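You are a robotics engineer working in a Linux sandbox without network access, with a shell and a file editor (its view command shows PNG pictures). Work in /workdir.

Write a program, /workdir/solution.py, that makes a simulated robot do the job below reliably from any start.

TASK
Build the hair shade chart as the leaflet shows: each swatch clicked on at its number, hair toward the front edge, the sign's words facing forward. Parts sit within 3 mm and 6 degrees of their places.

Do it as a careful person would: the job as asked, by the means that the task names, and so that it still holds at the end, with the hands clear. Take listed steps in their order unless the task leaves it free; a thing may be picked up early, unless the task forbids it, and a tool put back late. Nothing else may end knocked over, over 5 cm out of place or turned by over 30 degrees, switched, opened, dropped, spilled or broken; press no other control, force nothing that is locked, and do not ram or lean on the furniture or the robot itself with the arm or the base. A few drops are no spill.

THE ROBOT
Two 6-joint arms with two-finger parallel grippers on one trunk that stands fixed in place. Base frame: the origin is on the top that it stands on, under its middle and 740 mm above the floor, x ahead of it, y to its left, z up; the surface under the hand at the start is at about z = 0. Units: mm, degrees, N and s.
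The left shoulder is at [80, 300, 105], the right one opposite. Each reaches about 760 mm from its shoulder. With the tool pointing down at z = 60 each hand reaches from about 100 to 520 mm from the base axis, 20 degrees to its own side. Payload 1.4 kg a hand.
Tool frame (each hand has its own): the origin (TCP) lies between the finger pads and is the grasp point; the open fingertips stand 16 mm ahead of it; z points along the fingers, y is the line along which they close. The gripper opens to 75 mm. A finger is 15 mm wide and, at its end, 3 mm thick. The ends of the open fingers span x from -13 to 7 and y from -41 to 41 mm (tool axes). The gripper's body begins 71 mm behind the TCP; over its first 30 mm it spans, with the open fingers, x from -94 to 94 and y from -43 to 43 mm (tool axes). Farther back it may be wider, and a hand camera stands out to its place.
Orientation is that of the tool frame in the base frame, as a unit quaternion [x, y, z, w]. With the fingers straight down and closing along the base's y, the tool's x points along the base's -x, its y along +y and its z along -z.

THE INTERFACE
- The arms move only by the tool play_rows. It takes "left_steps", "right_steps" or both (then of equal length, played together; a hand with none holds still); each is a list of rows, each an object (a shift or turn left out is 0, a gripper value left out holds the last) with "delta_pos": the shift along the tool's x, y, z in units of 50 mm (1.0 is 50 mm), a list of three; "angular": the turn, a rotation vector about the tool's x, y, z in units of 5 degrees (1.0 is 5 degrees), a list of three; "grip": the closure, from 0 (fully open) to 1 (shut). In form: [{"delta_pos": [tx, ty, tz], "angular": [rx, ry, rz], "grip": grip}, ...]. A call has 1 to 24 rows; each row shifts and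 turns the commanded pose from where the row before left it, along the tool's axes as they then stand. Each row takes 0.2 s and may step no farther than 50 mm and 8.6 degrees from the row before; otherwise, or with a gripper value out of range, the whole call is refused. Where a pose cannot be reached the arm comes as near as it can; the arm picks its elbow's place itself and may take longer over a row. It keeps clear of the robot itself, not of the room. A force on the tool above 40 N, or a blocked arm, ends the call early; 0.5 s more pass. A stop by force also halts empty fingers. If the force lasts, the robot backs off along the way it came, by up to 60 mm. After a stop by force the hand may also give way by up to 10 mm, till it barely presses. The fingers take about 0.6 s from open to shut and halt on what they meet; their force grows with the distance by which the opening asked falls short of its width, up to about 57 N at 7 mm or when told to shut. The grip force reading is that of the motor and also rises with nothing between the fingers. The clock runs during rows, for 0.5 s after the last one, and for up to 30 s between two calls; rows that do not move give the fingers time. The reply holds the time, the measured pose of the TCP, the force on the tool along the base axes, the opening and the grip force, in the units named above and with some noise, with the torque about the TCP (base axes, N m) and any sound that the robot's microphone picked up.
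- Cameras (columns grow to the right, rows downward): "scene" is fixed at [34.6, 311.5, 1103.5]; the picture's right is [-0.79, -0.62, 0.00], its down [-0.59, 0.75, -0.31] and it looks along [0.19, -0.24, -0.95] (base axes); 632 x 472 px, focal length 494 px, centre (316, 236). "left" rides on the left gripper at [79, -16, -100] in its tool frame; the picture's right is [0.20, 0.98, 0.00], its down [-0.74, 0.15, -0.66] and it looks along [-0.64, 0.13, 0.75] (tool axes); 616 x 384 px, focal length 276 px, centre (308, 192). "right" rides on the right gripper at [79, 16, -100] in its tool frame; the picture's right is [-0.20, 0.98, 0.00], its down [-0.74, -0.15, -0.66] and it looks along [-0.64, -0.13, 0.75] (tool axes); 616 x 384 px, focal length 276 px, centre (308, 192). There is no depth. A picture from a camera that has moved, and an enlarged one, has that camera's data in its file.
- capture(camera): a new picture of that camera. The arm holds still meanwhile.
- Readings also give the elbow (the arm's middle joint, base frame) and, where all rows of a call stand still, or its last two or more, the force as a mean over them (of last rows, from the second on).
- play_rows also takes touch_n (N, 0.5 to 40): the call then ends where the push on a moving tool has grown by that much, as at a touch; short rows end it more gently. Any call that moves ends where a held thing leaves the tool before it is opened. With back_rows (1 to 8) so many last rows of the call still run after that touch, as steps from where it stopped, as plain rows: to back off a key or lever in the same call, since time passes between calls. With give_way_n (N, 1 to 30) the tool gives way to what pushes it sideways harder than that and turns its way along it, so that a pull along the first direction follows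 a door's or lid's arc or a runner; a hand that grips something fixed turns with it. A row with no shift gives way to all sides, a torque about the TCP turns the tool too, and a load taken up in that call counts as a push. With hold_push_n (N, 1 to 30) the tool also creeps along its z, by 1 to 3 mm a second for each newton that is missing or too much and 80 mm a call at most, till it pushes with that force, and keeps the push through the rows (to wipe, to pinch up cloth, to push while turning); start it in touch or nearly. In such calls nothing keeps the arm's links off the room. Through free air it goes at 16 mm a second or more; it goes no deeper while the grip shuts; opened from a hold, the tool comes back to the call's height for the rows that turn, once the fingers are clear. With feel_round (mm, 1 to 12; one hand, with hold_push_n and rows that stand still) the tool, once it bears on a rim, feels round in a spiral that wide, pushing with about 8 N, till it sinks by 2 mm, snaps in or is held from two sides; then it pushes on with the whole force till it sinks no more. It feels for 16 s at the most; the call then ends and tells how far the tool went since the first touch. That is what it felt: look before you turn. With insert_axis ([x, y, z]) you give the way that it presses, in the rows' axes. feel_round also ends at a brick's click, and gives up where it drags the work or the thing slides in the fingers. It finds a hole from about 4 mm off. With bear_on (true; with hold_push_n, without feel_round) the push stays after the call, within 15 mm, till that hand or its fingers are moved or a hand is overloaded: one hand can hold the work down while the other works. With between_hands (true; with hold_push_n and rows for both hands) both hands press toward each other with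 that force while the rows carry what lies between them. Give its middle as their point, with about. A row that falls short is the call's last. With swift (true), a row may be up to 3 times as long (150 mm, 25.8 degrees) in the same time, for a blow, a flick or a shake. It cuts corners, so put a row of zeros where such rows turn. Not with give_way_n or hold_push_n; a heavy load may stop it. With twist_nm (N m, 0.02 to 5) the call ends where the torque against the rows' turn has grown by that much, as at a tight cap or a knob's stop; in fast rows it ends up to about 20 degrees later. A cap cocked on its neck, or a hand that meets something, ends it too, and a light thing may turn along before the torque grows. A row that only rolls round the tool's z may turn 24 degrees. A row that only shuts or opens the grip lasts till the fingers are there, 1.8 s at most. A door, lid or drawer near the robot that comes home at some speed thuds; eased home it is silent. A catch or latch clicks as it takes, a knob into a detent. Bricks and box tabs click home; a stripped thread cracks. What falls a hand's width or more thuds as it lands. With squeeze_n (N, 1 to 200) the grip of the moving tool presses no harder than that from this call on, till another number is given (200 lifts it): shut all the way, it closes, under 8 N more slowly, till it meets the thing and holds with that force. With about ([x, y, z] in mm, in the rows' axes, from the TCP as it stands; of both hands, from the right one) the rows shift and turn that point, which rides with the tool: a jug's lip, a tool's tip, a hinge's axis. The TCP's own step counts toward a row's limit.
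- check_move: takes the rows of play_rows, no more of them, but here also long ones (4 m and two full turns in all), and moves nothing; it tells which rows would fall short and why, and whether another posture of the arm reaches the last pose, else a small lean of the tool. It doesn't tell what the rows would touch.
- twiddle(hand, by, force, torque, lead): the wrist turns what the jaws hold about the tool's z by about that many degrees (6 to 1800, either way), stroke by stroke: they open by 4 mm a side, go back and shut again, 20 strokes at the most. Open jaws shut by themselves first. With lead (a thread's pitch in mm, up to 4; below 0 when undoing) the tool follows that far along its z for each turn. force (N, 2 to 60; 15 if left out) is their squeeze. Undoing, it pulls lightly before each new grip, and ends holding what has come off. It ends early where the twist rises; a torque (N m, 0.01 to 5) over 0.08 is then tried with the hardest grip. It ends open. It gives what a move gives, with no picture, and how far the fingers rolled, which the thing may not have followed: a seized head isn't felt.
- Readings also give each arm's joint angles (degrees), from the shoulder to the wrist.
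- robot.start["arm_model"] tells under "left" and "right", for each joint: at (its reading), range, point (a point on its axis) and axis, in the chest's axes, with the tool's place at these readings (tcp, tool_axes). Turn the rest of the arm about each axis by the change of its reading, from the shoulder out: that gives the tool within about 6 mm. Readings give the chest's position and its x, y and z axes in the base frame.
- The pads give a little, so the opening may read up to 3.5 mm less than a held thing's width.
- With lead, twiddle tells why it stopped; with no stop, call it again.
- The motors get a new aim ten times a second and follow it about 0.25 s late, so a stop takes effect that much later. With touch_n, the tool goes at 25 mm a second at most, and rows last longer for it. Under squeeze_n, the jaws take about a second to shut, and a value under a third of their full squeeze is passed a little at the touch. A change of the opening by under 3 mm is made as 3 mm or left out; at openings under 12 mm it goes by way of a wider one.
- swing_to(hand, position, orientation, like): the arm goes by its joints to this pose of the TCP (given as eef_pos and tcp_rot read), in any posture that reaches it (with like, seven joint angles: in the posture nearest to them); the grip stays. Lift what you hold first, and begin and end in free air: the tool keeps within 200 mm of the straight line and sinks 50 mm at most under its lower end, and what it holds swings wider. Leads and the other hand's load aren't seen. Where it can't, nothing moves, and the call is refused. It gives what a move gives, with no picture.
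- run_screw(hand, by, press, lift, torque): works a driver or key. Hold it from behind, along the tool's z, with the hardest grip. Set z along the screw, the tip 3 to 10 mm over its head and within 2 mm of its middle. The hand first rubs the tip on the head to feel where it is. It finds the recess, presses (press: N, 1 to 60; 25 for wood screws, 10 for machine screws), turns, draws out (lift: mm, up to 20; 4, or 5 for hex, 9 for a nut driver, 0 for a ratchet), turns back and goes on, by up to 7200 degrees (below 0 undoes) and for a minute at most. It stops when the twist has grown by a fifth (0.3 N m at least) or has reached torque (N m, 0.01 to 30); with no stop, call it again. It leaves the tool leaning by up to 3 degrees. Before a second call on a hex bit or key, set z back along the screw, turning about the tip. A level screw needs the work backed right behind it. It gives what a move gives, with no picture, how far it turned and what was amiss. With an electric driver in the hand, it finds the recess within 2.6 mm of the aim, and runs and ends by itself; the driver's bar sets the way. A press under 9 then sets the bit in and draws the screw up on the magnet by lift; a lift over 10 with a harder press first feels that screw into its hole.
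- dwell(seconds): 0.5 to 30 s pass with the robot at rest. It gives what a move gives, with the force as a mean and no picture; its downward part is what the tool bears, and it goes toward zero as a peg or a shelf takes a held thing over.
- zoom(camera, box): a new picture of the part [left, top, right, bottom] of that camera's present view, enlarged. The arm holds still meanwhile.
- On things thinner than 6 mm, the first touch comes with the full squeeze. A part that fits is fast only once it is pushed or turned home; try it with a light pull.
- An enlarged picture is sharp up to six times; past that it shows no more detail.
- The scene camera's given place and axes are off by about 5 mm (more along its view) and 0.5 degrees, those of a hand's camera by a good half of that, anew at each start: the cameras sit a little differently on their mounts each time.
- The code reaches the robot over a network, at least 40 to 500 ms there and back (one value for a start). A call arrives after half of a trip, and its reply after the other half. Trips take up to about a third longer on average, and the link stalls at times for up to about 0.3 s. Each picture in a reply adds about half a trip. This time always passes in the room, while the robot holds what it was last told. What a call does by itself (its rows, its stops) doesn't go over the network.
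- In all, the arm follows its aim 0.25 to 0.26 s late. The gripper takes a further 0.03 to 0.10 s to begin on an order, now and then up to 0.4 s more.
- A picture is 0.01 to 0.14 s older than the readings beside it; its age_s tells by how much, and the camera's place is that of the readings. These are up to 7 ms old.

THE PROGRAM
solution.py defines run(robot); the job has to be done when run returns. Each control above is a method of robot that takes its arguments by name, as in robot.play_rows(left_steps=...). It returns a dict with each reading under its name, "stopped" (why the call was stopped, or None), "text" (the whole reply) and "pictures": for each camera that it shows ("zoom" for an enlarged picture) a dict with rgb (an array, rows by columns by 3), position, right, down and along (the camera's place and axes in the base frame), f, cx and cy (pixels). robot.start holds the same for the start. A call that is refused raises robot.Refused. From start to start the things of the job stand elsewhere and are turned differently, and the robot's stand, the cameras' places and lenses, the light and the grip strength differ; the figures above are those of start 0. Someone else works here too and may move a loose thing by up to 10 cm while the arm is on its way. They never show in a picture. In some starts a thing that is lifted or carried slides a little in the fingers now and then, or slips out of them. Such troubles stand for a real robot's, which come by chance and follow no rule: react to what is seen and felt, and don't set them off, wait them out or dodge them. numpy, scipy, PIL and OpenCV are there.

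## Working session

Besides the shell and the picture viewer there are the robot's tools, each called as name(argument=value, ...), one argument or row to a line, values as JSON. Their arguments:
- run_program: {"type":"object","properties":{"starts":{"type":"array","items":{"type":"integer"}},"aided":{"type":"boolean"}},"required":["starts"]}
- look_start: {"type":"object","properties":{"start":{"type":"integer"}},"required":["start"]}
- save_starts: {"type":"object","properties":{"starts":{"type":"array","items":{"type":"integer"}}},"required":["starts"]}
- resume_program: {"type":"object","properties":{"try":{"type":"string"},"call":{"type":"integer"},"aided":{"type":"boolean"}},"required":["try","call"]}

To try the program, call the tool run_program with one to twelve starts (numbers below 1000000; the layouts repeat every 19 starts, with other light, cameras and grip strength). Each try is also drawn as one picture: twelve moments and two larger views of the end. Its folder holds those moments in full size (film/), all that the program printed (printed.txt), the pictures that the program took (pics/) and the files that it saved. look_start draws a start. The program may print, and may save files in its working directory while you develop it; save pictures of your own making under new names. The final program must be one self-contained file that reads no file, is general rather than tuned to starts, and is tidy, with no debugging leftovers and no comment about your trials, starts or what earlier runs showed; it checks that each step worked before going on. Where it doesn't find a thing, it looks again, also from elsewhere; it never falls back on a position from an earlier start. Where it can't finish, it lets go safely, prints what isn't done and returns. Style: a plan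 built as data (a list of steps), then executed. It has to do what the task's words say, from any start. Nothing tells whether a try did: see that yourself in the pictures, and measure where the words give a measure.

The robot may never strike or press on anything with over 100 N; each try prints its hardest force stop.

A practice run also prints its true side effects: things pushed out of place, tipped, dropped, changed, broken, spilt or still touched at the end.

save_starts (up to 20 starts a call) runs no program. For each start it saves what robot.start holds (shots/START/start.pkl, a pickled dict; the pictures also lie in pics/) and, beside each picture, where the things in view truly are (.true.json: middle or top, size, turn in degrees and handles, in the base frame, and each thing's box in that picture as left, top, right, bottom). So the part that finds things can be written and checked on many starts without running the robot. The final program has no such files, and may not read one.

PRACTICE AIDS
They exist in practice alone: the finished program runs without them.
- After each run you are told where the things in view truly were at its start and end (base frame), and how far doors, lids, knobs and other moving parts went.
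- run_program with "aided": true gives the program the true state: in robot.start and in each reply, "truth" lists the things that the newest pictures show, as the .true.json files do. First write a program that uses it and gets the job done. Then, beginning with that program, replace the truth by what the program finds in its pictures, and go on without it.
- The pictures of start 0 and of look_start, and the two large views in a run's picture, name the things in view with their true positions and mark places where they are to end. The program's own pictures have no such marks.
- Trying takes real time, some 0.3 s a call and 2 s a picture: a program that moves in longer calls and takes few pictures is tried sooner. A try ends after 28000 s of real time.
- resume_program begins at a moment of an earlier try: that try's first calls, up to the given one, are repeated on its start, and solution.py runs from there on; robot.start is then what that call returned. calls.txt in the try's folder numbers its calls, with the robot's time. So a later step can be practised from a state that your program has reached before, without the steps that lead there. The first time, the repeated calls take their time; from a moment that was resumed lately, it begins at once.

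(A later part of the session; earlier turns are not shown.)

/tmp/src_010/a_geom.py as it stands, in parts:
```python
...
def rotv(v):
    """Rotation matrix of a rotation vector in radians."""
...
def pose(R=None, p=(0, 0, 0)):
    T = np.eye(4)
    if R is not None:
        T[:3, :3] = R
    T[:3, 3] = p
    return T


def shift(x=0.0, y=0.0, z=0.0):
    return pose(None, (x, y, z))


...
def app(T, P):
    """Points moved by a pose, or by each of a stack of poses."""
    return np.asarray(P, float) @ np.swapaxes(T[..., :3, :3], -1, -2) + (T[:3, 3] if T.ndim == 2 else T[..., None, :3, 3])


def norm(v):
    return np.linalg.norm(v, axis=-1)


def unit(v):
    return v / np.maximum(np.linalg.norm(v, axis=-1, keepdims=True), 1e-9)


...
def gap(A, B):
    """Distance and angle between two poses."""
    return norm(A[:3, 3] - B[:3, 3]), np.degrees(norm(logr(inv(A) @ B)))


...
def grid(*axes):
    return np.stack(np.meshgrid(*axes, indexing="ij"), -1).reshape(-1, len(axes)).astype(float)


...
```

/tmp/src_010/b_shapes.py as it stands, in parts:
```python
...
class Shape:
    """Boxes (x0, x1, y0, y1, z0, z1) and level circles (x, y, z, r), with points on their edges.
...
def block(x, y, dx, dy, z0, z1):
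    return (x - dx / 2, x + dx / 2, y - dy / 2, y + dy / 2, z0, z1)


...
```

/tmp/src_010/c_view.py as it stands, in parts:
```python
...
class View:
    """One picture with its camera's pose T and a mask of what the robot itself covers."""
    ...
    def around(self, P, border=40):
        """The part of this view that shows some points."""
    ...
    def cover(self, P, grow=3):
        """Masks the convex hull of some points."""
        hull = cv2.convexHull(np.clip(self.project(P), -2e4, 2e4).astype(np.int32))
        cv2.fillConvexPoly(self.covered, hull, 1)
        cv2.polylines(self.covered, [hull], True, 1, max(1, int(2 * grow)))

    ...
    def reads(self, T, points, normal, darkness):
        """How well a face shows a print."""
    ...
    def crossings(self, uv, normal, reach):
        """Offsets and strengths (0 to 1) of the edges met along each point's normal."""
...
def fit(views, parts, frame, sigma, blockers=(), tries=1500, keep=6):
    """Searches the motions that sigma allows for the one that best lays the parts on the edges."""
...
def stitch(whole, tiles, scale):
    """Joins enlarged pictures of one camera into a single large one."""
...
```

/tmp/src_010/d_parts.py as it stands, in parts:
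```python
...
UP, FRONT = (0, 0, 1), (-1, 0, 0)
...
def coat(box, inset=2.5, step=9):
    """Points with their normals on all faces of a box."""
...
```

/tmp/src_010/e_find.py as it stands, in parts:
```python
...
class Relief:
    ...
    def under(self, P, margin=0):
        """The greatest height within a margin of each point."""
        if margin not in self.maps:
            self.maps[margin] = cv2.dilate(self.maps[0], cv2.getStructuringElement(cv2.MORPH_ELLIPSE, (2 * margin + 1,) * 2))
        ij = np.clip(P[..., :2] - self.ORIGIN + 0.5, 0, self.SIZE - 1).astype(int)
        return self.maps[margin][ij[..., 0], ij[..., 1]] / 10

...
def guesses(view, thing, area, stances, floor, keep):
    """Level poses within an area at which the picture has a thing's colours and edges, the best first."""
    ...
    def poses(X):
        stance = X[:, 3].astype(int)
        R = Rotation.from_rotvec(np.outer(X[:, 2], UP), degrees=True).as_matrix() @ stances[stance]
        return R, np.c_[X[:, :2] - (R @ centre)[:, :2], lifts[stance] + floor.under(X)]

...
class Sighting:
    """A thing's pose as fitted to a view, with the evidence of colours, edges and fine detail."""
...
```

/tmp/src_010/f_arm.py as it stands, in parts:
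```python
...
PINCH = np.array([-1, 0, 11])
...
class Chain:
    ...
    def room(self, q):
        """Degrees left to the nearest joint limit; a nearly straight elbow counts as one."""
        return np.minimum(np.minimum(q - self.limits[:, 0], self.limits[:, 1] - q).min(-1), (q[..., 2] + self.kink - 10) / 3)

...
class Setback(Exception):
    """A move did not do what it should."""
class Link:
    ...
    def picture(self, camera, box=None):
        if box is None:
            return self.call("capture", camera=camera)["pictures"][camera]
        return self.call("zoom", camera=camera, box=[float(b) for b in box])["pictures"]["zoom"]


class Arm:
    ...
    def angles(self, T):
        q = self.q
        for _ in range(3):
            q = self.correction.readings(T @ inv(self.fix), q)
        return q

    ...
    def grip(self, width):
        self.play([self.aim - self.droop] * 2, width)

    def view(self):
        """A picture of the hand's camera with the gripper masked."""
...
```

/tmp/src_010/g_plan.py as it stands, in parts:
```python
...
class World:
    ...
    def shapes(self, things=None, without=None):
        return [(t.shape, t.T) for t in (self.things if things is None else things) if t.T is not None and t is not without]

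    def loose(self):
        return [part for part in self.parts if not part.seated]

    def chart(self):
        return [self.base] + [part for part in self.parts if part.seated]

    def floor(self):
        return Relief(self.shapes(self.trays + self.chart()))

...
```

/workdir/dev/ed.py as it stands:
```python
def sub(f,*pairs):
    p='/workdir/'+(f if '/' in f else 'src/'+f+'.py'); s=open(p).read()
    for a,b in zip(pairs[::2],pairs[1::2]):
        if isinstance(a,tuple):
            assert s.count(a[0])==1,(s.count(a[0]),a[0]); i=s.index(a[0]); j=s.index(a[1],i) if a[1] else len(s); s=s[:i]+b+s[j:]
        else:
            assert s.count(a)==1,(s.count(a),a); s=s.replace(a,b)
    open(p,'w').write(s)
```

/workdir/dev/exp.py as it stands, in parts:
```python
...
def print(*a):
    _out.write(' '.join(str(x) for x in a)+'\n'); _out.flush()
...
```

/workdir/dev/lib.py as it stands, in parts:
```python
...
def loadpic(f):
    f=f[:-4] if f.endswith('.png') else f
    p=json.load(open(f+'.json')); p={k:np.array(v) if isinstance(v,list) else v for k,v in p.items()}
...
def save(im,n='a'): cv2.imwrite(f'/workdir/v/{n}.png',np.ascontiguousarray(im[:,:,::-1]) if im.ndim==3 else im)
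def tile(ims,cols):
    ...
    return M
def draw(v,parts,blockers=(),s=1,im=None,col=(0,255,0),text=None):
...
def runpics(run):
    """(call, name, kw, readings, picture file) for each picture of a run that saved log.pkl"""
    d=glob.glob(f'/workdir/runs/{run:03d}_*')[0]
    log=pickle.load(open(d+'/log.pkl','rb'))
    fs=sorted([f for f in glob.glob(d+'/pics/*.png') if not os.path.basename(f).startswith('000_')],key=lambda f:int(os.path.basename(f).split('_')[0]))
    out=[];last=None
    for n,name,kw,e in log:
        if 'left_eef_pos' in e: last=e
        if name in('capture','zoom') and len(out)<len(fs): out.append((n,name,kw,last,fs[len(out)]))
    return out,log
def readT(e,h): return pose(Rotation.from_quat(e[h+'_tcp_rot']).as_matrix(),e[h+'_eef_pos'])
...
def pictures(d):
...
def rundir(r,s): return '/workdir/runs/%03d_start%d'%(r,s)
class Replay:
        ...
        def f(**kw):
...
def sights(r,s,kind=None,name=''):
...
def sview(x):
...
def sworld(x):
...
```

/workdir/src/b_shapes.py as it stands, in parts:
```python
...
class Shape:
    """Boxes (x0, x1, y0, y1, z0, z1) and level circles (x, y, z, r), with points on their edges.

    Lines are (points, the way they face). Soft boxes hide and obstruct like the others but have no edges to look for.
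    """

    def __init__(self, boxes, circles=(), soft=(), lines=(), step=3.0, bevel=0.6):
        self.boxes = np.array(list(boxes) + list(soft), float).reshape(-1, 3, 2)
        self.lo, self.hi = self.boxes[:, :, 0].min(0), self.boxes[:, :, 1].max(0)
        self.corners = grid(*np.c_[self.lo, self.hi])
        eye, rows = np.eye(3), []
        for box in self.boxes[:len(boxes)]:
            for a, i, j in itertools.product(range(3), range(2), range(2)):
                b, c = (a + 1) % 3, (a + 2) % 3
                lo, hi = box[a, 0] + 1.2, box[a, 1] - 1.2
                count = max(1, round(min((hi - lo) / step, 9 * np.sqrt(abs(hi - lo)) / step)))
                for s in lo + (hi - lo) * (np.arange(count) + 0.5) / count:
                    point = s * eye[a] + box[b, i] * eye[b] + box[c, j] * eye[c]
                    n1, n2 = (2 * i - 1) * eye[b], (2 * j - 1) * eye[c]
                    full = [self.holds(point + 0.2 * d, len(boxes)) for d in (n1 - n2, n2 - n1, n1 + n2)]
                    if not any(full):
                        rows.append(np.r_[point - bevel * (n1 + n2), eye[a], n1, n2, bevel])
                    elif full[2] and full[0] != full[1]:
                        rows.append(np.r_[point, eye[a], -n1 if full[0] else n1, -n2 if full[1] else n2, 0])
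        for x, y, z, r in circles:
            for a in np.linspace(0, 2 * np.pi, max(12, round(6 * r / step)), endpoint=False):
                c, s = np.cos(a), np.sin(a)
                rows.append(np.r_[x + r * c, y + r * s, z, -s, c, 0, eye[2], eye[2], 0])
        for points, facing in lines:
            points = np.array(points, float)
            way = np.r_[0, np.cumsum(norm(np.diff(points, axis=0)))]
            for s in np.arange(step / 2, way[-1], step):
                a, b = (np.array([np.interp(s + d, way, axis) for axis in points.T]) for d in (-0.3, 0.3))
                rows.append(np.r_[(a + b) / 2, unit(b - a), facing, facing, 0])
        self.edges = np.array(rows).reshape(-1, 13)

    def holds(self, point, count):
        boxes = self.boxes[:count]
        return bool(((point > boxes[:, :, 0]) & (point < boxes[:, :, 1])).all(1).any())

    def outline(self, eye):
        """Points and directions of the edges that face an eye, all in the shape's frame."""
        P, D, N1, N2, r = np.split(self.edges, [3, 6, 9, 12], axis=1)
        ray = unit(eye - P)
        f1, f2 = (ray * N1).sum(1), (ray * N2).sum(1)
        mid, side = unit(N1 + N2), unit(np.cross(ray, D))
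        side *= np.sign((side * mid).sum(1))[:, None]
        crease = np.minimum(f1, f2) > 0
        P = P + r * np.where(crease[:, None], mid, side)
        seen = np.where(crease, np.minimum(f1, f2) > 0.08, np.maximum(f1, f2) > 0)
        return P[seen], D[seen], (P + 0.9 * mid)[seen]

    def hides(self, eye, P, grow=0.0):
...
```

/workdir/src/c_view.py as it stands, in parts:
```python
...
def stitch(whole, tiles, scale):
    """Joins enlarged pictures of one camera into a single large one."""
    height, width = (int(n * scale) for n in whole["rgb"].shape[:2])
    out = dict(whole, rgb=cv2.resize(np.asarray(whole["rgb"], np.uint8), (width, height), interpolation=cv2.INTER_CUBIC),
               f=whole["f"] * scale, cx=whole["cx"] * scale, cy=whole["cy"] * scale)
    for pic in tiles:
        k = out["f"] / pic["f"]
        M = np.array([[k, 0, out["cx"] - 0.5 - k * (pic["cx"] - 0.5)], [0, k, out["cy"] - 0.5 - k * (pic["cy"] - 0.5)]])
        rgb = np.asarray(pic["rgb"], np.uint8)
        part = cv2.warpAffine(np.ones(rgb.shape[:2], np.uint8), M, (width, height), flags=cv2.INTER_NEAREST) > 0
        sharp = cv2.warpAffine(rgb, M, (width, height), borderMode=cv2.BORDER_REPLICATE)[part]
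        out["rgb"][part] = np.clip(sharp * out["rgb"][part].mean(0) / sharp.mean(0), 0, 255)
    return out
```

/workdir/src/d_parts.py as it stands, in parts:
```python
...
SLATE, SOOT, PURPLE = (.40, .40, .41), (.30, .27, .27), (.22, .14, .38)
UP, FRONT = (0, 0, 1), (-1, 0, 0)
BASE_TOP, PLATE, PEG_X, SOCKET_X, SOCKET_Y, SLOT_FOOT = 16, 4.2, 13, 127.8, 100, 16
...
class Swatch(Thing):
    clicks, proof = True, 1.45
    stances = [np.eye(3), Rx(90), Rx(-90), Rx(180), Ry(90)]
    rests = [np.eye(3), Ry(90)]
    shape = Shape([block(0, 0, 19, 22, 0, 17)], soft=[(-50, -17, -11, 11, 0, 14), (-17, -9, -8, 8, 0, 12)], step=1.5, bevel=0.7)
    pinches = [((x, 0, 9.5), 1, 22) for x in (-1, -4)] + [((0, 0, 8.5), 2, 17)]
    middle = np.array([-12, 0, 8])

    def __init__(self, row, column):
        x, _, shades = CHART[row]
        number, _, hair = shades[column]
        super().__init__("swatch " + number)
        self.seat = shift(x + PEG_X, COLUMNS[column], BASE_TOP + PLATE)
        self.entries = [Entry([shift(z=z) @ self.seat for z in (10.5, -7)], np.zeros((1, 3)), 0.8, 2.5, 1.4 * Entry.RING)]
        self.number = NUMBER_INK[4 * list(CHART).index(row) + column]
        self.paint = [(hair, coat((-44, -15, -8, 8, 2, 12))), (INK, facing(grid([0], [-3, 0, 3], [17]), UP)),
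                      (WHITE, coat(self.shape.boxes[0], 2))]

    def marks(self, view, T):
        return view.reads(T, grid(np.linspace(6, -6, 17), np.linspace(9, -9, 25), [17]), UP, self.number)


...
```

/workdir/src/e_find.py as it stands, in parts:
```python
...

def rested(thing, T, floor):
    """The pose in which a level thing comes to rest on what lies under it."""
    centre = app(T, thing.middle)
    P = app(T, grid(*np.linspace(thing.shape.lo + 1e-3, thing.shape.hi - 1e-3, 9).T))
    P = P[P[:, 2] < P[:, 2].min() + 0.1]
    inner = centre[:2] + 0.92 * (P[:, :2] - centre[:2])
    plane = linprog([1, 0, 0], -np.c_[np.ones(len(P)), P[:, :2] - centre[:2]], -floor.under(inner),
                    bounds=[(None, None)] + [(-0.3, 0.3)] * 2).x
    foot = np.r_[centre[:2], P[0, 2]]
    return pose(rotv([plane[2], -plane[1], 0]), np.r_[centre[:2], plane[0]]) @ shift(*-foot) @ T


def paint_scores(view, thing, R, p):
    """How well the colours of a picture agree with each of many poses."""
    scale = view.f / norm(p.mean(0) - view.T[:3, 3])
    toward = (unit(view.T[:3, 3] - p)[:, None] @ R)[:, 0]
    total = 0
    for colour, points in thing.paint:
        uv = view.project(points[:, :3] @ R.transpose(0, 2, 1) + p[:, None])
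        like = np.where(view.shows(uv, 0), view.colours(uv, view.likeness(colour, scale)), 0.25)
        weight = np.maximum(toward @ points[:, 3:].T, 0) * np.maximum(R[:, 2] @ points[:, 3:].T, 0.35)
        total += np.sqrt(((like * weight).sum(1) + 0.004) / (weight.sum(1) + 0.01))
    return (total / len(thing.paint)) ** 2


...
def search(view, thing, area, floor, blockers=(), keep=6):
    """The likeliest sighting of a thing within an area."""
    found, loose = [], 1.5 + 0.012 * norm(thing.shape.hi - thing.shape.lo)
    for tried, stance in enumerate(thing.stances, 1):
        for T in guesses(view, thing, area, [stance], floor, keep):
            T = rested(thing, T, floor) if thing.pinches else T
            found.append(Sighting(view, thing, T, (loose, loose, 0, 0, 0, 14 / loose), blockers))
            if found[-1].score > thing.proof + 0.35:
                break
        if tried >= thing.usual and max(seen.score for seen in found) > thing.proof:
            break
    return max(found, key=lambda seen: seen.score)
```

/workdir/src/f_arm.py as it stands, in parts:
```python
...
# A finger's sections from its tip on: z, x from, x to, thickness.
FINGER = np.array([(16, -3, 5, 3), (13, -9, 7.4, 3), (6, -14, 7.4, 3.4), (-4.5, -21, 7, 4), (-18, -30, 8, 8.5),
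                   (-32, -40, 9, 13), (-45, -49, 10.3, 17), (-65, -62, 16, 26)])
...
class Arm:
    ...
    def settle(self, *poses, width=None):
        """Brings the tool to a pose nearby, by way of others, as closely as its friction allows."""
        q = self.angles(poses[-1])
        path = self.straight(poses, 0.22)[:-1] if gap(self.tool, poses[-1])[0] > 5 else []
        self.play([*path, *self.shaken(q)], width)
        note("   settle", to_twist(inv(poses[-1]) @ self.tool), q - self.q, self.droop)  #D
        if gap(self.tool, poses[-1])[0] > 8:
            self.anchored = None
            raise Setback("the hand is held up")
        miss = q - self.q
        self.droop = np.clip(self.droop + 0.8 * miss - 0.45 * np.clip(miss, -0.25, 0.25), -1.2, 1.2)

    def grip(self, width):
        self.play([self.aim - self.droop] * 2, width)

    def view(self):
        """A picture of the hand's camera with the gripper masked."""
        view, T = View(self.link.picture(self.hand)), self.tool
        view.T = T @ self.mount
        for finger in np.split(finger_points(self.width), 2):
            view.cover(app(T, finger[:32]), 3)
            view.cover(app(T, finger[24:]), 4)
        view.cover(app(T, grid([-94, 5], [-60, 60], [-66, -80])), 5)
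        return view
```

```bash
cd /workdir/dev; cat > a.py <<'E'
from ed import sub
sub('b_shapes',
'''    Lines are (points, the way they face). Soft boxes hide and obstruct like the others but have no edges to look for.
''','''    Lines are (points, the way they face). Soft boxes hide and obstruct like the others but have no edges to look for.
    A tube runs along x through oval sections (x, half width, half height, z).
''',
'lines=(), step=3.0, bevel=0.6):','lines=(), tube=(), step=3.0, bevel=0.6):',
'''        self.edges = np.array(rows).reshape(-1, 13)
''','''        self.edges = np.array(rows).reshape(-1, 13)
        self.skin = np.zeros((0, 1, 9))
        if tube:
            stations, *sizes = np.transpose(tube)
            x, a = np.meshgrid(np.arange(stations[0], stations[-1], 1.6 * step), np.radians(np.arange(0, 360, 6)), indexing="ij")
            wide, high, z = (np.interp(x, stations, size) for size in sizes)
            P = np.stack([x, wide * np.cos(a), z + high * np.sin(a)], -1)
            along, across = np.gradient(P, axis=(0, 1))
            self.skin = np.concatenate([P, unit(along), np.cross(along, across)], -1)
''',
'''"""Points and directions of the edges that face an eye, all in the shape's frame."""''','''"""The edges that face an eye, in the shape's frame: points, directions, and points just clear of them."""''',
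'''        return P[seen], D[seen], (P + 0.9 * mid)[seen]
''','''        slant = ((eye - self.skin[..., :3]) * self.skin[..., 6:]).sum(-1)
        rim = self.skin[slant * np.roll(slant, 1, 1) < 0]
        rim[:, 6:] = rim[:, :3] + 18 * unit(eye - rim[:, :3])
        return np.hsplit(np.vstack([np.c_[P, D, P + 0.9 * mid][seen], rim]), 3)
''')
sub('d_parts',
'''    shape = Shape([block(0, 0, 19, 22, 0, 17)], soft=[(-50, -17, -11, 11, 0, 14), (-17, -9, -8, 8, 0, 12)], step=1.5, bevel=0.7)
''','''    shape = Shape([block(0, 0, 19, 22, 0, 17)], soft=[(-40, -16, -11, 11, 0, 11), (-16, -9, -8, 8, 0, 11), (-48, -40, -7, 7, 0, 5)],
                  lines=[(grid([-51.2], [-4.5, 4.5], [4.6]), UP), (grid([-5.2, 5.2], [-5.2, 5.2], [0])[[0, 1, 3, 2, 0]], BELOW)],
                  tube=[(-50, 5.2, 2.6, 3), (-46, 7.3, 3.7, 3.3), (-40, 9.8, 4.5, 3.9), (-34, 11.5, 5, 4.8), (-28, 12.1, 5.4, 5.5),
                        (-20, 11.2, 5.7, 5.9), (-15, 9.7, 5.2, 6.3), (-10, 7.2, 4.5, 6.8)], step=1.5, bevel=0.7)
''',
"UP, FRONT = (0, 0, 1), (-1, 0, 0)","UP, BELOW, FRONT = (0, 0, 1), (0, 0, -1), (-1, 0, 0)",
"coat((-44, -15, -8, 8, 2, 12))","coat((-44, -15, -7, 7, 2, 9))",
'''        return view.reads(T, grid(np.linspace(6, -6, 17), np.linspace(9, -9, 25), [17]), UP, self.number)
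''','''        label, underside = grid(np.linspace(6, -6, 17), np.linspace(9, -9, 25), [17]), grid(*[np.linspace(-7.5, 7.5, 5)] * 2, [0])
        return view.reads(T, label, UP, self.number) + 0.6 * view.reads(T, underside, BELOW, 1.0 * (np.abs(underside).max(1) < 5))
''')
sub('e_find',
('def rested(','def paint_scores'),'''def rested(thing, T, floor):
    """The poses in which a level thing may come to rest on what lies under it: level, or tipped over an edge."""
    centre = app(T, thing.middle)
    P = app(T, grid(*np.linspace(thing.shape.lo + 1e-3, thing.shape.hi - 1e-3, 9).T))
    P = P[P[:, 2] < P[:, 2].min() + 0.1]
    ground = floor.under(centre[:2] + 0.92 * (P[:, :2] - centre[:2]))
    planes = [(ground.max(), 0, 0)]
    if np.ptp(ground) > 1:
        planes.append(linprog([1, 0, 0], -np.c_[np.ones(len(P)), P[:, :2] - centre[:2]], -ground,
                              bounds=[(None, None)] + [(-0.4, 0.4)] * 2).x)
        planes.append((np.median(ground), 0, 0))
    return [pose(rotv([dy, -dx, 0]), np.r_[centre[:2], z]) @ shift(*-centre[:2], -P[0, 2]) @ T
            for z, dx, dy in np.unique(np.round(planes, 3), axis=0)]


''',
('    for tried, stance in enumerate(thing.stances, 1):',None),'''    for tried, stance in enumerate(thing.stances, 1):
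        for guess in guesses(view, thing, area, [stance], floor, keep):
            found += [Sighting(view, thing, T, (loose, loose, 0, 0, 0, 14 / loose), blockers)
                      for T in (rested(thing, guess, floor) if thing.pinches else [guess])]
            found.sort(key=lambda seen: -seen.score)
            if found[0].score > thing.proof + 0.35:
                break
        if tried >= thing.usual and found[0].score > thing.proof + 0.1:
            return found[0]
    leaning = [Sighting(view, thing, seen.T, (3, 3, 2, *[24 / loose] * 3), blockers, tries=1500) for seen in found[:3] if thing.pinches]
    return max(found[:1] + leaning, key=lambda seen: seen.score - 0.1 * (seen in leaning))
''')
E
python a.py; cat > t14.py <<'E'
exec(open('lib.py').read())
exec(open('ed.py').read())
for s in (3,9,7):
    for x in sights(10,s,None,'swatch'):
        v=sview(x); w,t=sworld(x)
        if x['kind']=='held':
            T=x['tool']@x['first']; ax=x['tool']@shift(*PINCH)
            a=Sighting(v,t,T,(1.5,.5,1,.4,1,.4),axes=ax); b=Sighting(v,t,T,(5,.5,5,.5,12,.5),axes=ax,tries=1500)
            print('H',x['id'][1:],t.name[7:],a.fit.twist,round(a.edges,2),b.fit.twist[[0,2,4]],round(b.edges,2))
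        else:
            a=Sighting(v,t,t.T,(2.5,2.5,.8,1,1,2.5),w.shapes(w.chart()+w.loose(),t),tries=1000)
            print('L',x['id'][1:],t.name[7:],a.fit.twist,np.array([a.paint,a.edges,a.marks]))
E
python t14.py > /tmp/t14.txt; grep ^H /tmp/t14.txt | awk 'NR%2==0'; grep ^L /tmp/t14.txt | awk 'NR%3==0'
```

```text
H (3, 99) 1.0 [-1.98 -0.81 -0.32  0.05 -0.78 -0.25] 0.55 [-4.44  2.7  -5.66] 0.56
H (3, 116) 4.0 [ 0.85 -0.74 -0.98 -0.03 -0.9  -0.17] 0.63 [ 1.29 -0.95  3.05] 0.69
H (3, 131) 7.0 [ 0.4  -0.26 -0.91 -0.02  0.65 -0.12] 0.69 [ 1.34 -2.06  1.45] 0.72
H (3, 148) 10.0 [ 0.14 -0.77  0.08 -0.1   0.68 -0.33] 0.6 [ 0.08 -1.66 -4.62] 0.73
H (3, 156) 10.0 [ 0.85 -0.78 -0.5  -0.03  1.1  -0.32] 0.7 [ 1.58 -1.23  2.63] 0.74
H (3, 175) 5.6 [-0.9   0.04 -2.11  0.05 -0.16  0.05] 0.67 [-0.26 -3.07  0.33] 0.72
H (3, 200) 6.4 [-0.9  -0.26  0.95 -0.02 -0.05 -0.05] 0.69 [-1.94  2.4  -1.69] 0.74
H (3, 208) 6.4 [-0.54 -0.29  0.92 -0.06 -0.58 -0.08] 0.69 [-1.42  1.92 -0.41] 0.74
H (3, 226) 8.3 [-0.33 -0.13 -0.79  0.06  0.22  0.23] 0.71 [-0.05 -1.11  0.71] 0.74
H (3, 242) 9.5 [ 0.28 -0.38 -0.19 -0.02  1.   -0.16] 0.81 [ 0.7  -0.65  1.95] 0.82
H (3, 248) 9.5 [ 0.57 -0.34 -0.69  0.01  0.98 -0.13] 0.79 [ 1.23 -1.47  2.06] 0.82
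H (3, 272) V2 [-0.42  0.18  0.76  0.03  1.56  0.12] 0.78 [-0.08  0.46  2.93] 0.81
H (3, 288) B1 [-0.31 -0.21 -0.02 -0.02 -0.53 -0.01] 0.74 [-0.58  0.24 -1.18] 0.74
H (3, 304) T3 [-0.12  0.58  0.09  0.03 -1.01  0.2 ] 0.56 [-2.21  2.42 -3.26] 0.57
H (3, 319) S1 [-0.12  0.11  0.26  0.03 -0.38  0.2 ] 0.71 [-0.64  0.87 -1.1 ] 0.72
H (3, 324) S1 [-0.17 -0.11  0.2   0.02 -0.78  0.06] 0.76 [-0.72  0.81 -1.77] 0.79
H (9, 93) 1.0 [-1.12  0.14  2.28  0.   -1.85 -0.07] 0.39 [-2.48  3.99  1.53] 0.5
H (9, 106) 1.0 [ 0.37  0.44 -0.7   0.02 -1.1   0.14] 0.73 [ 0.18 -0.61 -2.17] 0.76
H (9, 124) 4.0 [ 0.53 -0.28  0.24  0.03  0.29 -0.08] 0.66 [0.31 0.4  1.52] 0.67
H (9, 141) 7.0 [-0.91  0.69 -0.7   0.01 -1.4   0.09] 0.48 [-1.75  0.15 -3.27] 0.52
H (9, 161) 10.0 [-0.09  0.62 -0.59  0.02  0.28  0.13] 0.29 [-4.01  5.    2.34] 0.48
H (9, 177) 5.6 [-1.02 -0.09  0.31 -0.01 -0.74 -0.14] 0.7 [-1.49  0.85 -1.94] 0.73
H (9, 183) 5.6 [-0.89 -0.17 -0.12  0.02 -0.13 -0.1 ] 0.61 [-0.99 -0.26 -0.51] 0.61
H (9, 260) 8.3 [ 0.23 -0.08 -0.16  0.02 -0.69  0.01] 0.67 [ 0.31 -1.1   2.44] 0.76
H (9, 275) 9.5 [-0.62  0.41  0.6   0.   -0.31  0.23] 0.71 [-0.82  0.87 -0.88] 0.72
H (9, 291) V2 [ 0.87  0.55  0.71 -0.05  0.07  0.07] 0.46 [-0.89  3.42  0.19] 0.52
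H (9, 305) V2 [-0.05  0.13  0.8   0.01 -0.08  0.12] 0.74 [-0.09 -1.54 -2.5 ] 0.79
H (9, 321) B1 [-0.25 -0.05  1.41 -0.04  0.21 -0.1 ] 0.74 [-0.64  2.    0.04] 0.76
H (9, 338) T3 [ 0.84 -0.24 -0.41 -0.02 -0.2  -0.09] 0.76 [0.93 1.23 6.27] 0.8
H (9, 354) S1 [-0.29  0.16  0.76  0.   -0.35  0.16] 0.65 [-0.84  1.47 -1.27] 0.67
H (7, 85) 1.0 [ 0.37 -0.84  0.44  0.01 -0.34 -0.18] 0.49 [-2.17  3.79 -4.15] 0.64
H (7, 98) 1.0 [ 0.15  0.5   0.05 -0.03  0.01  0.5 ] 0.72 [ 0.77 -1.6   1.69] 0.77
H (7, 124) 4.0 [-0.09  0.33  0.86  0.01  0.39 -0.01] 0.71 [0.04 0.43 1.98] 0.72
H (7, 141) 7.0 [ 0.05 -0.28  0.39 -0.08 -0.24 -0.17] 0.6 [-0.34  0.93 -0.73] 0.61
L (3, 106) 1.0 [-0.64  0.15  0.94 -0.62 -0.94 -0.71] [0.52 0.87 0.13]
L (3, 126) 7.0 [-0.52  0.06  0.55  0.14 -0.72 -1.51] [0.77 0.84 0.53]
L (3, 163) 10.0 [-0.1  -0.02  0.38  0.13 -1.46  0.84] [0.5  0.79 0.44]
L (3, 184) 6.4 [ 0.07  0.02  0.19 -0.08 -0.57 -0.89] [0.83 0.82 0.56]
L (3, 221) 8.3 [-0.63  0.09  0.8  -0.32 -0.42 -0.57] [0.75 0.84 0.55]
L (3, 252) 9.5 [ 0.1  -0.05  1.04 -0.26 -1.27 -0.86] [0.7  0.77 0.28]
L (3, 278) V2 [-0.29 -0.12  0.67  0.09 -1.23 -0.42] [0.19 0.83 0.34]
L (3, 299) T3 [-0.42  0.07  0.44 -0.15 -0.49 -0.03] [0.78 0.78 0.48]
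L (3, 332) S1 [ 0.36  0.18  0.66  0.27 -1.43 -0.89] [0.73 0.71 0.49]
L (9, 112) 1.0 [-0.37 -0.27  0.98 -0.22 -1.48 -0.99] [0.41 0.85 0.41]
L (9, 136) 7.0 [-0.12 -0.19  0.1  -0.31 -0.5  -2.17] [0.76 0.79 0.59]
L (9, 168) 10.0 [-0.23 -0.14  0.83 -0.21 -1.3   0.8 ] [0.53 0.68 0.41]
L (9, 254) 8.3 [-0.32 -0.01  0.4  -0.04 -0.12 -0.96] [0.64 0.83 0.62]
L (9, 281) 9.5 [-0.18  0.29  1.04 -0.19 -0.79 -1.54] [0.69 0.77 0.47]
L (9, 309) V2 [-0.45 -0.15  0.81 -0.29 -1.42  0.12] [0.57 0.82 0.38]
L (9, 331) T3 [-0.71  0.06  0.56 -0.35 -0.65 -0.78] [0.76 0.77 0.54]
L (9, 361) S1 [-0.1   0.22  0.61  0.08 -1.47 -1.08] [0.7  0.76 0.55]
L (7, 103) 1.0 [ 0.18 -0.04  0.48  0.   -1.04 -1.02] [0.42 0.83 0.37]
L (7, 131) 4.0 [-0.25 -0.21  0.88  0.15 -1.2   0.13] [0.15 0.81 0.46]
```

```bash
cd /workdir/dev; cat > a.py <<'E'
from ed import sub
sub('b_shapes',"[P, unit(along), np.cross","[P, 0.35 * unit(along), np.cross",
"    A tube runs along x through oval sections (x, half width, half height, z).\n",
"    A tube runs along x through oval sections (x, half width, half height, z). It is less exact than the rest,\n    which the shorter length of its edges' directions tells.\n",
'''        self.edges = np.array(rows).reshape(-1, 13)
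        self.skin''','''        self.skin''',
'''np.cross(along, across)], -1)
''','''np.cross(along, across)], -1)
            rows += [np.r_[stations[0] - 1, y, z[0, 0] + high[0, 0] / 2, 0.35 * eye[1], eye[2], -eye[0], 0] for y in np.arange(-4, 4.1, 1)]
        self.edges = np.array(rows).reshape(-1, 13)
''')
sub('d_parts',"(grid([-51.2], [-4.5, 4.5], [4.6]), UP), ","")
sub('c_view',"rows.append((J, *view.crossings(uv, normal, int(2.5 * width + 1))))",
"rows.append((J, np.maximum(width, 0.8 / norm(D[ok])), *view.crossings(uv, normal, int(2.5 * width + 2))))",
"J, offset, strength = (","J, slack, offset, strength = (",
"(miss / width)","(miss / slack[:, None])","(1.5 * width) ** 2","(1.5 * slack) ** 2")
E
python a.py; python t14.py > /tmp/t14.txt; grep ^H /tmp/t14.txt | awk 'NR%2==0'; cat > a.py <<'E'
exec(open('lib.py').read())
ims=[]
for s,n in ((3,99),(9,93),(9,161),(9,291),(7,85),(3,304)):
    x=[x for x in sights(10,s) if x['n']==n][0]; v=sview(x); w,t=sworld(x); T=x['tool']@x['first']; v=v.around(app(T,t.shape.corners),12); v.covered[:]=0
    ims.append(draw(v,[(t.shape,T)],s=2.2))
save(tile(ims,6))
E
python a.py
```

```text
H (3, 99) 1.0 [-2.14 -0.01 -0.09  0.02 -0.74 -0.06] 0.68 [ -0.49  -0.09 -28.19] 0.83
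H (3, 116) 4.0 [ 0.47 -0.68 -0.56 -0.07 -0.73 -0.18] 0.77 [ 1.27 -1.5  -0.51] 0.75
H (3, 131) 7.0 [-0.01 -0.26 -0.44  0.    0.63 -0.08] 0.8 [ 1.63 -2.44  1.95] 0.84
H (3, 148) 10.0 [ 0.97 -0.55  0.2  -0.02 -0.46 -0.22] 0.74 [ 0.23 -1.86 -4.4 ] 0.86
H (3, 156) 10.0 [ 0.32 -0.6  -0.   -0.01  0.7  -0.18] 0.82 [ 2.7  -1.27  7.52] 0.84
H (3, 175) 5.6 [-1.6   0.07 -1.38  0.07  0.01  0.02] 0.77 [-0.33 -3.14  0.87] 0.8
H (3, 200) 6.4 [-0.26 -0.12  0.41 -0.01 -0.47 -0.06] 0.78 [-1.91  2.4  -1.85] 0.83
H (3, 208) 6.4 [-0.1  -0.17  0.45 -0.03 -0.4  -0.04] 0.78 [-1.46  2.08 -1.49] 0.82
H (3, 226) 8.3 [-0.44 -0.07 -0.7   0.    0.22  0.08] 0.8 [-1.    0.8  -2.84] 0.84
H (3, 242) 9.5 [ 0.19 -0.31 -0.11 -0.01  0.91 -0.11] 0.86 [ 1.23 -1.34  2.45] 0.88
H (3, 248) 9.5 [ 0.18 -0.35 -0.3   0.01  0.87 -0.1 ] 0.85 [ 1.46 -1.81  2.7 ] 0.88
H (3, 272) V2 [ 0.9   0.08  0.06 -0.01 -0.66  0.  ] 0.86 [ 0.59  0.45 -1.97] 0.87
H (3, 288) B1 [-0.16 -0.16 -0.09 -0.02 -0.66 -0.02] 0.81 [-0.88  0.64 -2.14] 0.84
H (3, 304) T3 [-0.4   0.03  0.43 -0.01 -0.76 -0.  ] 0.65 [-2.12  2.36 -3.51] 0.76
H (3, 319) S1 [-0.13  0.11  0.29 -0.02 -0.37  0.09] 0.82 [-1.06  1.38 -1.47] 0.84
H (3, 324) S1 [-0.11 -0.03  0.12  0.   -0.65  0.02] 0.84 [-0.89  1.02 -1.92] 0.88
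H (9, 93) 1.0 [-0.61 -0.06  1.74 -0.02 -1.49 -0.02] 0.69 [-1.18  2.29 -4.01] 0.8
H (9, 106) 1.0 [ 0.4   0.28 -0.81 -0.   -0.68  0.12] 0.85 [ 0.63 -1.2  -1.19] 0.86
H (9, 124) 4.0 [ 0.53 -0.23  0.28 -0.01  0.1  -0.11] 0.77 [0.31 0.57 0.14] 0.78
H (9, 141) 7.0 [-1.09  0.02 -0.57 -0.01 -1.24 -0.06] 0.64 [-2.17  0.66 -3.51] 0.72
H (9, 161) 10.0 [-0.87  0.32  0.13  0.02  0.1   0.06] 0.45 [-3.94  5.74 -3.91] 0.66
H (9, 177) 5.6 [-0.78 -0.14  0.06  0.01 -0.63 -0.09] 0.76 [-1.76  1.21 -2.7 ] 0.79
H (9, 183) 5.6 [-0.6  -0.15  0.31 -0.04 -0.01 -0.03] 0.74 [-1.89  1.11 -3.06] 0.74
H (9, 260) 8.3 [ 0.11 -0.08  0.09  0.01 -0.92 -0.01] 0.8 [-0.49  0.74 -3.05] 0.85
H (9, 275) 9.5 [-0.56  0.33  0.58 -0.01 -0.4   0.14] 0.81 [-1.32  1.53 -1.76] 0.83
H (9, 291) V2 [ 0.15 -0.22  1.53  0.04 -0.69 -0.12] 0.64 [-0.79  3.21 -0.29] 0.7
H (9, 305) V2 [ 0.27  0.1   0.56  0.   -0.28  0.06] 0.83 [ 0.1  -1.69 -1.59] 0.86
H (9, 321) B1 [-0.03 -0.05  1.2  -0.02  0.1  -0.03] 0.81 [-1.    2.48 -0.86] 0.84
H (9, 338) T3 [ 0.19 -0.28  0.39 -0.01 -0.23 -0.05] 0.82 [0.85 1.38 6.14] 0.88
H (9, 354) S1 [-0.1   0.2   0.62 -0.02 -0.46  0.11] 0.79 [-0.79  1.37 -1.99] 0.81
H (7, 85) 1.0 [-0.25  0.03  1.22 -0.02 -0.68  0.  ] 0.6 [-2.78  4.54 -4.86] 0.82
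H (7, 98) 1.0 [ 0.26  0.52  0.07 -0.05 -0.46  0.27] 0.82 [ 1.2  -2.15  2.78] 0.87
H (7, 124) 4.0 [0.15 0.18 0.33 0.02 0.82 0.01] 0.79 [ 1.11 -1.    3.62] 0.86
H (7, 141) 7.0 [ 0.18 -0.24  0.27 -0.05 -0.22 -0.11] 0.75 [-0.31  0.9  -0.81] 0.77
```

View /workdir/v/a.png

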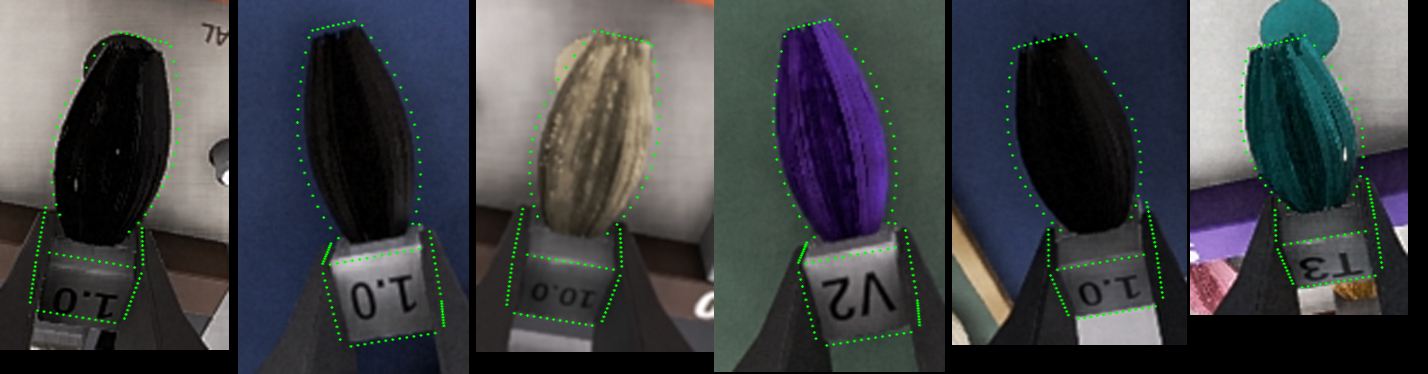

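```bash
cd /workdir/dev; cat > a.py <<'E'
from ed import sub
sub('b_shapes',"[P, 0.35 * unit(along), np.cross","[P, 2.4 * unit(along), np.cross","0.35 * eye[1]","2.4 * eye[1]",
"It is less exact than the rest,\n    which the shorter length of its edges' directions tells.\n","It is less exact than the rest:\n    an edge's direction is longer than 1 by the millimetres that the edge may be off.\n")
sub('c_view',"np.maximum(width, 0.8 / norm(D[ok]))","np.maximum(width, (norm(D[ok]) - 1) * view.f / Q[:, 2])")
sub('d_parts',("tube=[(-50","step=1.5, bevel"),'''tube=[(-50, 4.9, 2.6, 3), (-46, 7, 3.7, 3.3), (-40, 9.4, 4.5, 3.9), (-34, 11.1, 5, 4.8), (-28, 11.6, 5.4, 5.5),
                        (-20, 10.8, 5.6, 5.9), (-15, 9.3, 5.1, 6.3), (-10, 6.9, 4.4, 6.8)], ''')
E
python a.py; python t14.py > /tmp/t14.txt; python - <<'E'
import re,numpy as np
np.set_printoptions(precision=2,suppress=True)
R=[];L=[]
for l in open('/tmp/t14.txt'):
    if l[0]=='H': R.append([float(x) for x in re.findall(r'-?\d+\.?\d*',l[l.index('['):])]); L.append(l)
R=np.array(R); print(R.mean(0),R.std(0),sep='\n')
for r,l in zip(R,L):
    if r[6]<.7 or r[10]-r[6]>.08 or abs(r[0])>1.2: print(l,end='')
E
```

```text
[-0.05 -0.06 -0.12 -0.   -0.28 -0.01  0.81  0.17 -0.37  0.03  0.85]
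[0.65 0.18 0.48 0.02 0.56 0.07 0.04 1.47 1.98 3.18 0.04]
H (3, 87) 1.0 [ 1.47 -0.36  0.51 -0.   -0.93 -0.14] 0.85 [ 0.49  1.61 -2.81] 0.89
H (3, 99) 1.0 [-1.82 -0.07 -0.47  0.02 -0.59 -0.06] 0.81 [-2.73  0.51 -2.73] 0.85
H (3, 101) 1.0 [-1.34 -0.14 -1.1  -0.   -0.56 -0.05] 0.8 [-0.14 -3.8   3.19] 0.88
H (3, 148) 10.0 [ 0.44 -0.43 -0.38 -0.03  0.74 -0.14] 0.77 [ 0.83 -2.56 -3.98] 0.88
H (3, 173) 5.6 [-1.87  0.1  -1.45  0.06 -0.61 -0.02] 0.82 [-0.05 -3.86 -0.6 ] 0.9
H (3, 175) 5.6 [-1.97  0.34 -1.05  0.08  0.35  0.11] 0.82 [-0.08 -3.51  1.29] 0.83
H (3, 261) V2 [-1.77 -0.31 -0.03  0.03 -0.88 -0.11] 0.72 [-2.84  0.91 -4.16] 0.84
H (9, 93) 1.0 [-0.12  0.    1.18 -0.02 -1.09  0.01] 0.82 [-0.96  2.01 -3.83] 0.9
H (9, 104) 1.0 [-1.27  0.37 -0.72 -0.01  0.74  0.15] 0.82 [-0.02 -2.    3.59] 0.86
H (9, 161) 10.0 [-0.82  0.1   0.08  0.01  0.11  0.01] 0.61 [-2.02  3.43 -2.78] 0.72
H (9, 336) T3 [ 0.38 -0.22  0.06 -0.02 -0.42 -0.04] 0.82 [1.45 0.6  6.54] 0.9
H (7, 85) 1.0 [ 0.15  0.05  0.79  0.   -0.79  0.03] 0.78 [-2.07  3.63 -3.93] 0.89
H (7, 124) 4.0 [0.18 0.1  0.1  0.02 1.17 0.  ] 0.81 [ 1.67 -1.72  4.59] 0.92
H (7, 143) 7.0 [-0.47 -0.04 -0.45  0.01  0.58 -0.01] 0.69 [ 0.76 -3.12 -2.47] 0.82
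```

```bash
cd /workdir/dev; cat > a.py <<'E'
exec(open('lib.py').read())
P=[(n,f) for n,c,e,f in pictures(rundir(10,2)) if n>716]
pics=[loadpic(f) for n,f in P]; print([(n,f[-9:],p['rgb'].shape,p['rgb'].mean().round()) for (n,f),p in zip(P,pics)])
k=[i for i,(n,f) in enumerate(P) if 'scene' in f][0]
v=View(stitch(pics[k],pics[k+1:],3)).around(grid([180,480],[-60,200],[0,80]),0)
save(tile([v.rgb]+[cv2.resize(p['rgb'],None,fx=.6,fy=.6) for p in pics[k+1:]],3))
E
python a.py
```

```text
[(719, 'right.png', (384, 616, 3), np.float64(124.0)), (721, 'scene.png', (472, 632, 3), np.float64(132.0)), (722, '_zoom.png', (472, 632, 3), np.float64(129.0))]
```

View /workdir/v/a.png

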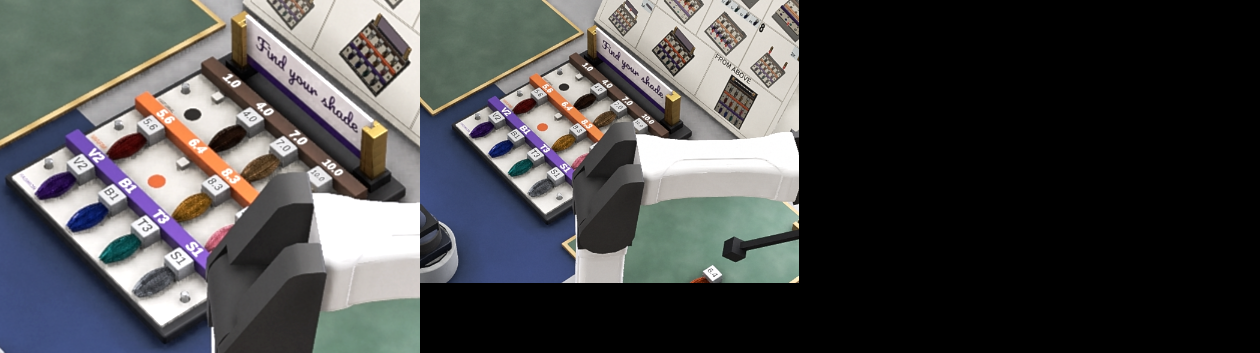

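```bash
cd /workdir/dev; cat > a.py <<'E'
from ed import sub
sub('c_view',('        sharp = cv2.warpAffine','    return out'),'''        sharp = cv2.warpAffine(rgb, M, (width, height), borderMode=cv2.BORDER_REPLICATE)
        found, wanted = (np.percentile(image[part][::7], (3, 15, 35, 65, 85, 97), axis=0)
                         for image in (cv2.GaussianBlur(sharp, (0, 0), scale / 2), coarse))
        for channel in range(3):
            out["rgb"][part, channel] = np.interp(sharp[part, channel], [0, *found[:, channel], 256], [0, *wanted[:, channel], 255])
''',
'''    out = dict(whole, rgb=cv2.resize(np.asarray(whole["rgb"], np.uint8), (width, height), interpolation=cv2.INTER_CUBIC),
               f=whole''','''    coarse = cv2.resize(np.asarray(whole["rgb"], np.uint8), (width, height), interpolation=cv2.INTER_CUBIC)
    out = dict(whole, rgb=coarse.copy(), f=whole''',
"into a single large one.","into a single large one, in the tones of the whole picture.")
exec(open('lib.py').read())
P=[(n,f) for n,c,e,f in pictures(rundir(10,2)) if 359<n<=372]
pics=[loadpic(f) for n,f in P]; print([(n,f[-9:],p['rgb'].mean().round()) for (n,f),p in zip(P,pics)])
t=time.time(); v=View(stitch(pics[0],pics[1:],3)); print(time.time()-t); v=v.around(grid([180,480],[-260,200],[0,80]),0)
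save(v.rgb)
E
python a.py
```

```text
[(366, 'scene.png', np.float64(135.0)), (367, '_zoom.png', np.float64(126.0)), (368, '_zoom.png', np.float64(117.0)), (369, '_zoom.png', np.float64(148.0)), (370, '_zoom.png', np.float64(152.0)), (371, '_zoom.png', np.float64(134.0)), (372, '_zoom.png', np.float64(142.0))]
1.4213426113128662
```

View /workdir/v/a.png

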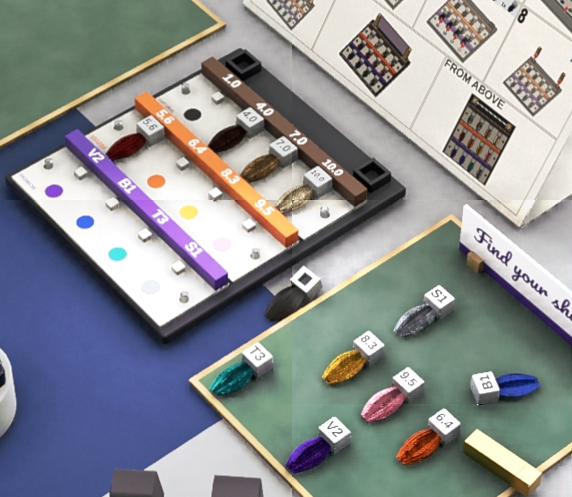

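```bash
cd /workdir/dev; cat > a.py <<'E'
from ed import sub
sub('c_view',('        rgb = np.asarray(pic["rgb"], np.uint8)\n        part','    return out'),'''        rgb = np.asarray(pic["rgb"], np.uint8)
        same = cv2.warpAffine(coarse, M, rgb.shape[1::-1], flags=cv2.WARP_INVERSE_MAP, borderMode=cv2.BORDER_REPLICATE)
        wanted, found = (cv2.blur(cv2.blur(np.float32(image), (81, 81)), (81, 81)) + 1 for image in (same, rgb))
        cv2.warpAffine(np.uint8(np.clip(rgb * wanted / found, 0, 255)), M, (width, height), out["rgb"], borderMode=cv2.BORDER_TRANSPARENT)
''')
sub('f_arm',
('FINGER = np.array','BODY ='),'''FINGER = np.array([(16, -3, 5, 3), (13, -9, 7.4, 3), (6, -14, 7.4, 3.4), (-4.5, -21, 7, 4), (-11, -26, 7.5, 6.3), (-18, -30, 8, 8.5),
                   (-25, -35, 8.5, 11), (-32, -40, 9, 13), (-42, -47, 10, 16), (-53, -54, 13, 21), (-65, -62, 16, 26)])
''',
'''            view.cover(app(T, finger[:32]), 3)
            view.cover(app(T, finger[24:]), 4)
''','''            view.cover(app(T, finger[finger[:, 2] > -5]), 3)
            view.cover(app(T, finger[finger[:, 2] < -4]), 4)
''',
'''        q = self.angles(poses[-1])
        path =''','''        q = self.angles(poses[-1])
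        if self.chain.room(q) < 0:
            raise Setback("it is out of reach")
        path =''',
('        if gap(self.tool, poses[-1])[0] > 8:','    def grip('),'''        distance, miss = gap(self.tool, poses[-1])[0], q - self.q
        if distance > 9:
            self.anchored = None
            raise Setback("the hand is held up")
        if distance < 4.5:
            self.droop = np.clip(self.droop + 0.8 * miss - 0.45 * np.clip(miss, -0.25, 0.25), -0.9, 0.9)

''')
exec(open('lib.py').read())
P=[(n,f) for n,c,e,f in pictures(rundir(10,2)) if 359<n<=372]
pics=[loadpic(f) for n,f in P]
t=time.time(); v=View(stitch(pics[0],pics[1:],3)); print(time.time()-t); v=v.around(grid([180,480],[-260,200],[0,80]),0)
save(v.rgb)
import re
for s in (2,3,7,9):
    R=np.array([[float(x) for x in re.findall(r'-?\d+\.?\d*',l)] for l in open(rundir(10,s)+'/out.txt') if 'settle' in l])
    R=R[norm(R[:,2:5])<4.5]; print(s,len(R),'miss rms',np.sqrt((R[:,2:8]**2).mean(0)),'joint',R[:,8:14].std(0),'droop',np.sqrt((R[:,14:]**2).mean(0)))
    if s==3: print(R[::5][:,[0,*range(14,20)]])
E
python a.py
```

```text
0.4176926612854004
2 78 miss rms [1.2  0.93 1.36 0.22 0.22 0.19] joint [0.11 0.27 0.41 0.36 0.14 0.16] droop [0.28 0.34 0.54 0.38 0.12 0.15]
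3 84 miss rms [0.9  0.75 1.14 0.17 0.17 0.13] joint [0.11 0.19 0.28 0.22 0.13 0.12] droop [0.24 0.17 0.3  0.21 0.09 0.16]
[[ 33.     0.     0.     0.     0.     0.     0.  ]
 [ 55.     0.08  -0.09  -0.    -0.04   0.06   0.08]
 [ 83.     0.     0.     0.     0.     0.     0.  ]
 [107.     0.07   0.04   0.16  -0.19   0.03   0.04]
 [132.    -0.02   0.25  -0.16  -0.09   0.05   0.06]
 [149.    -0.13   0.05  -0.06   0.     0.11   0.02]
 [157.    -0.16  -0.08   0.17  -0.18   0.06   0.05]
 [174.     0.05   0.09   0.07  -0.14   0.01   0.02]
 [203.    -0.18  -0.14   0.06  -0.09   0.07   0.03]
 [210.    -0.28  -0.09  -0.2   -0.11   0.07   0.07]
 [229.    -0.27   0.19  -0.35   0.03  -0.03   0.02]
 [247.    -0.26   0.08  -0.46   0.26  -0.01  -0.09]
 [279.     0.15   0.1    0.11  -0.2    0.1    0.17]
 [300.    -0.39  -0.32   0.04   0.07  -0.11  -0.3 ]
 [323.    -0.46  -0.24  -0.03  -0.01  -0.09  -0.42]
 [348.     0.12   0.13   0.06  -0.16   0.15   0.16]
 [365.    -0.44   0.01  -0.37   0.27  -0.08  -0.22]]
7 90 miss rms [1.08 0.78 1.18 0.2  0.23 0.16] joint [0.09 0.2  0.28 0.26 0.22 0.15] droop [0.07 0.17 0.3  0.29 0.18 0.13]
9 82 miss rms [0.85 0.86 1.26 0.18 0.2  0.14] joint [0.11 0.18 0.28 0.26 0.17 0.17] droop [0.09 0.19 0.44 0.37 0.12 0.1 ]
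```

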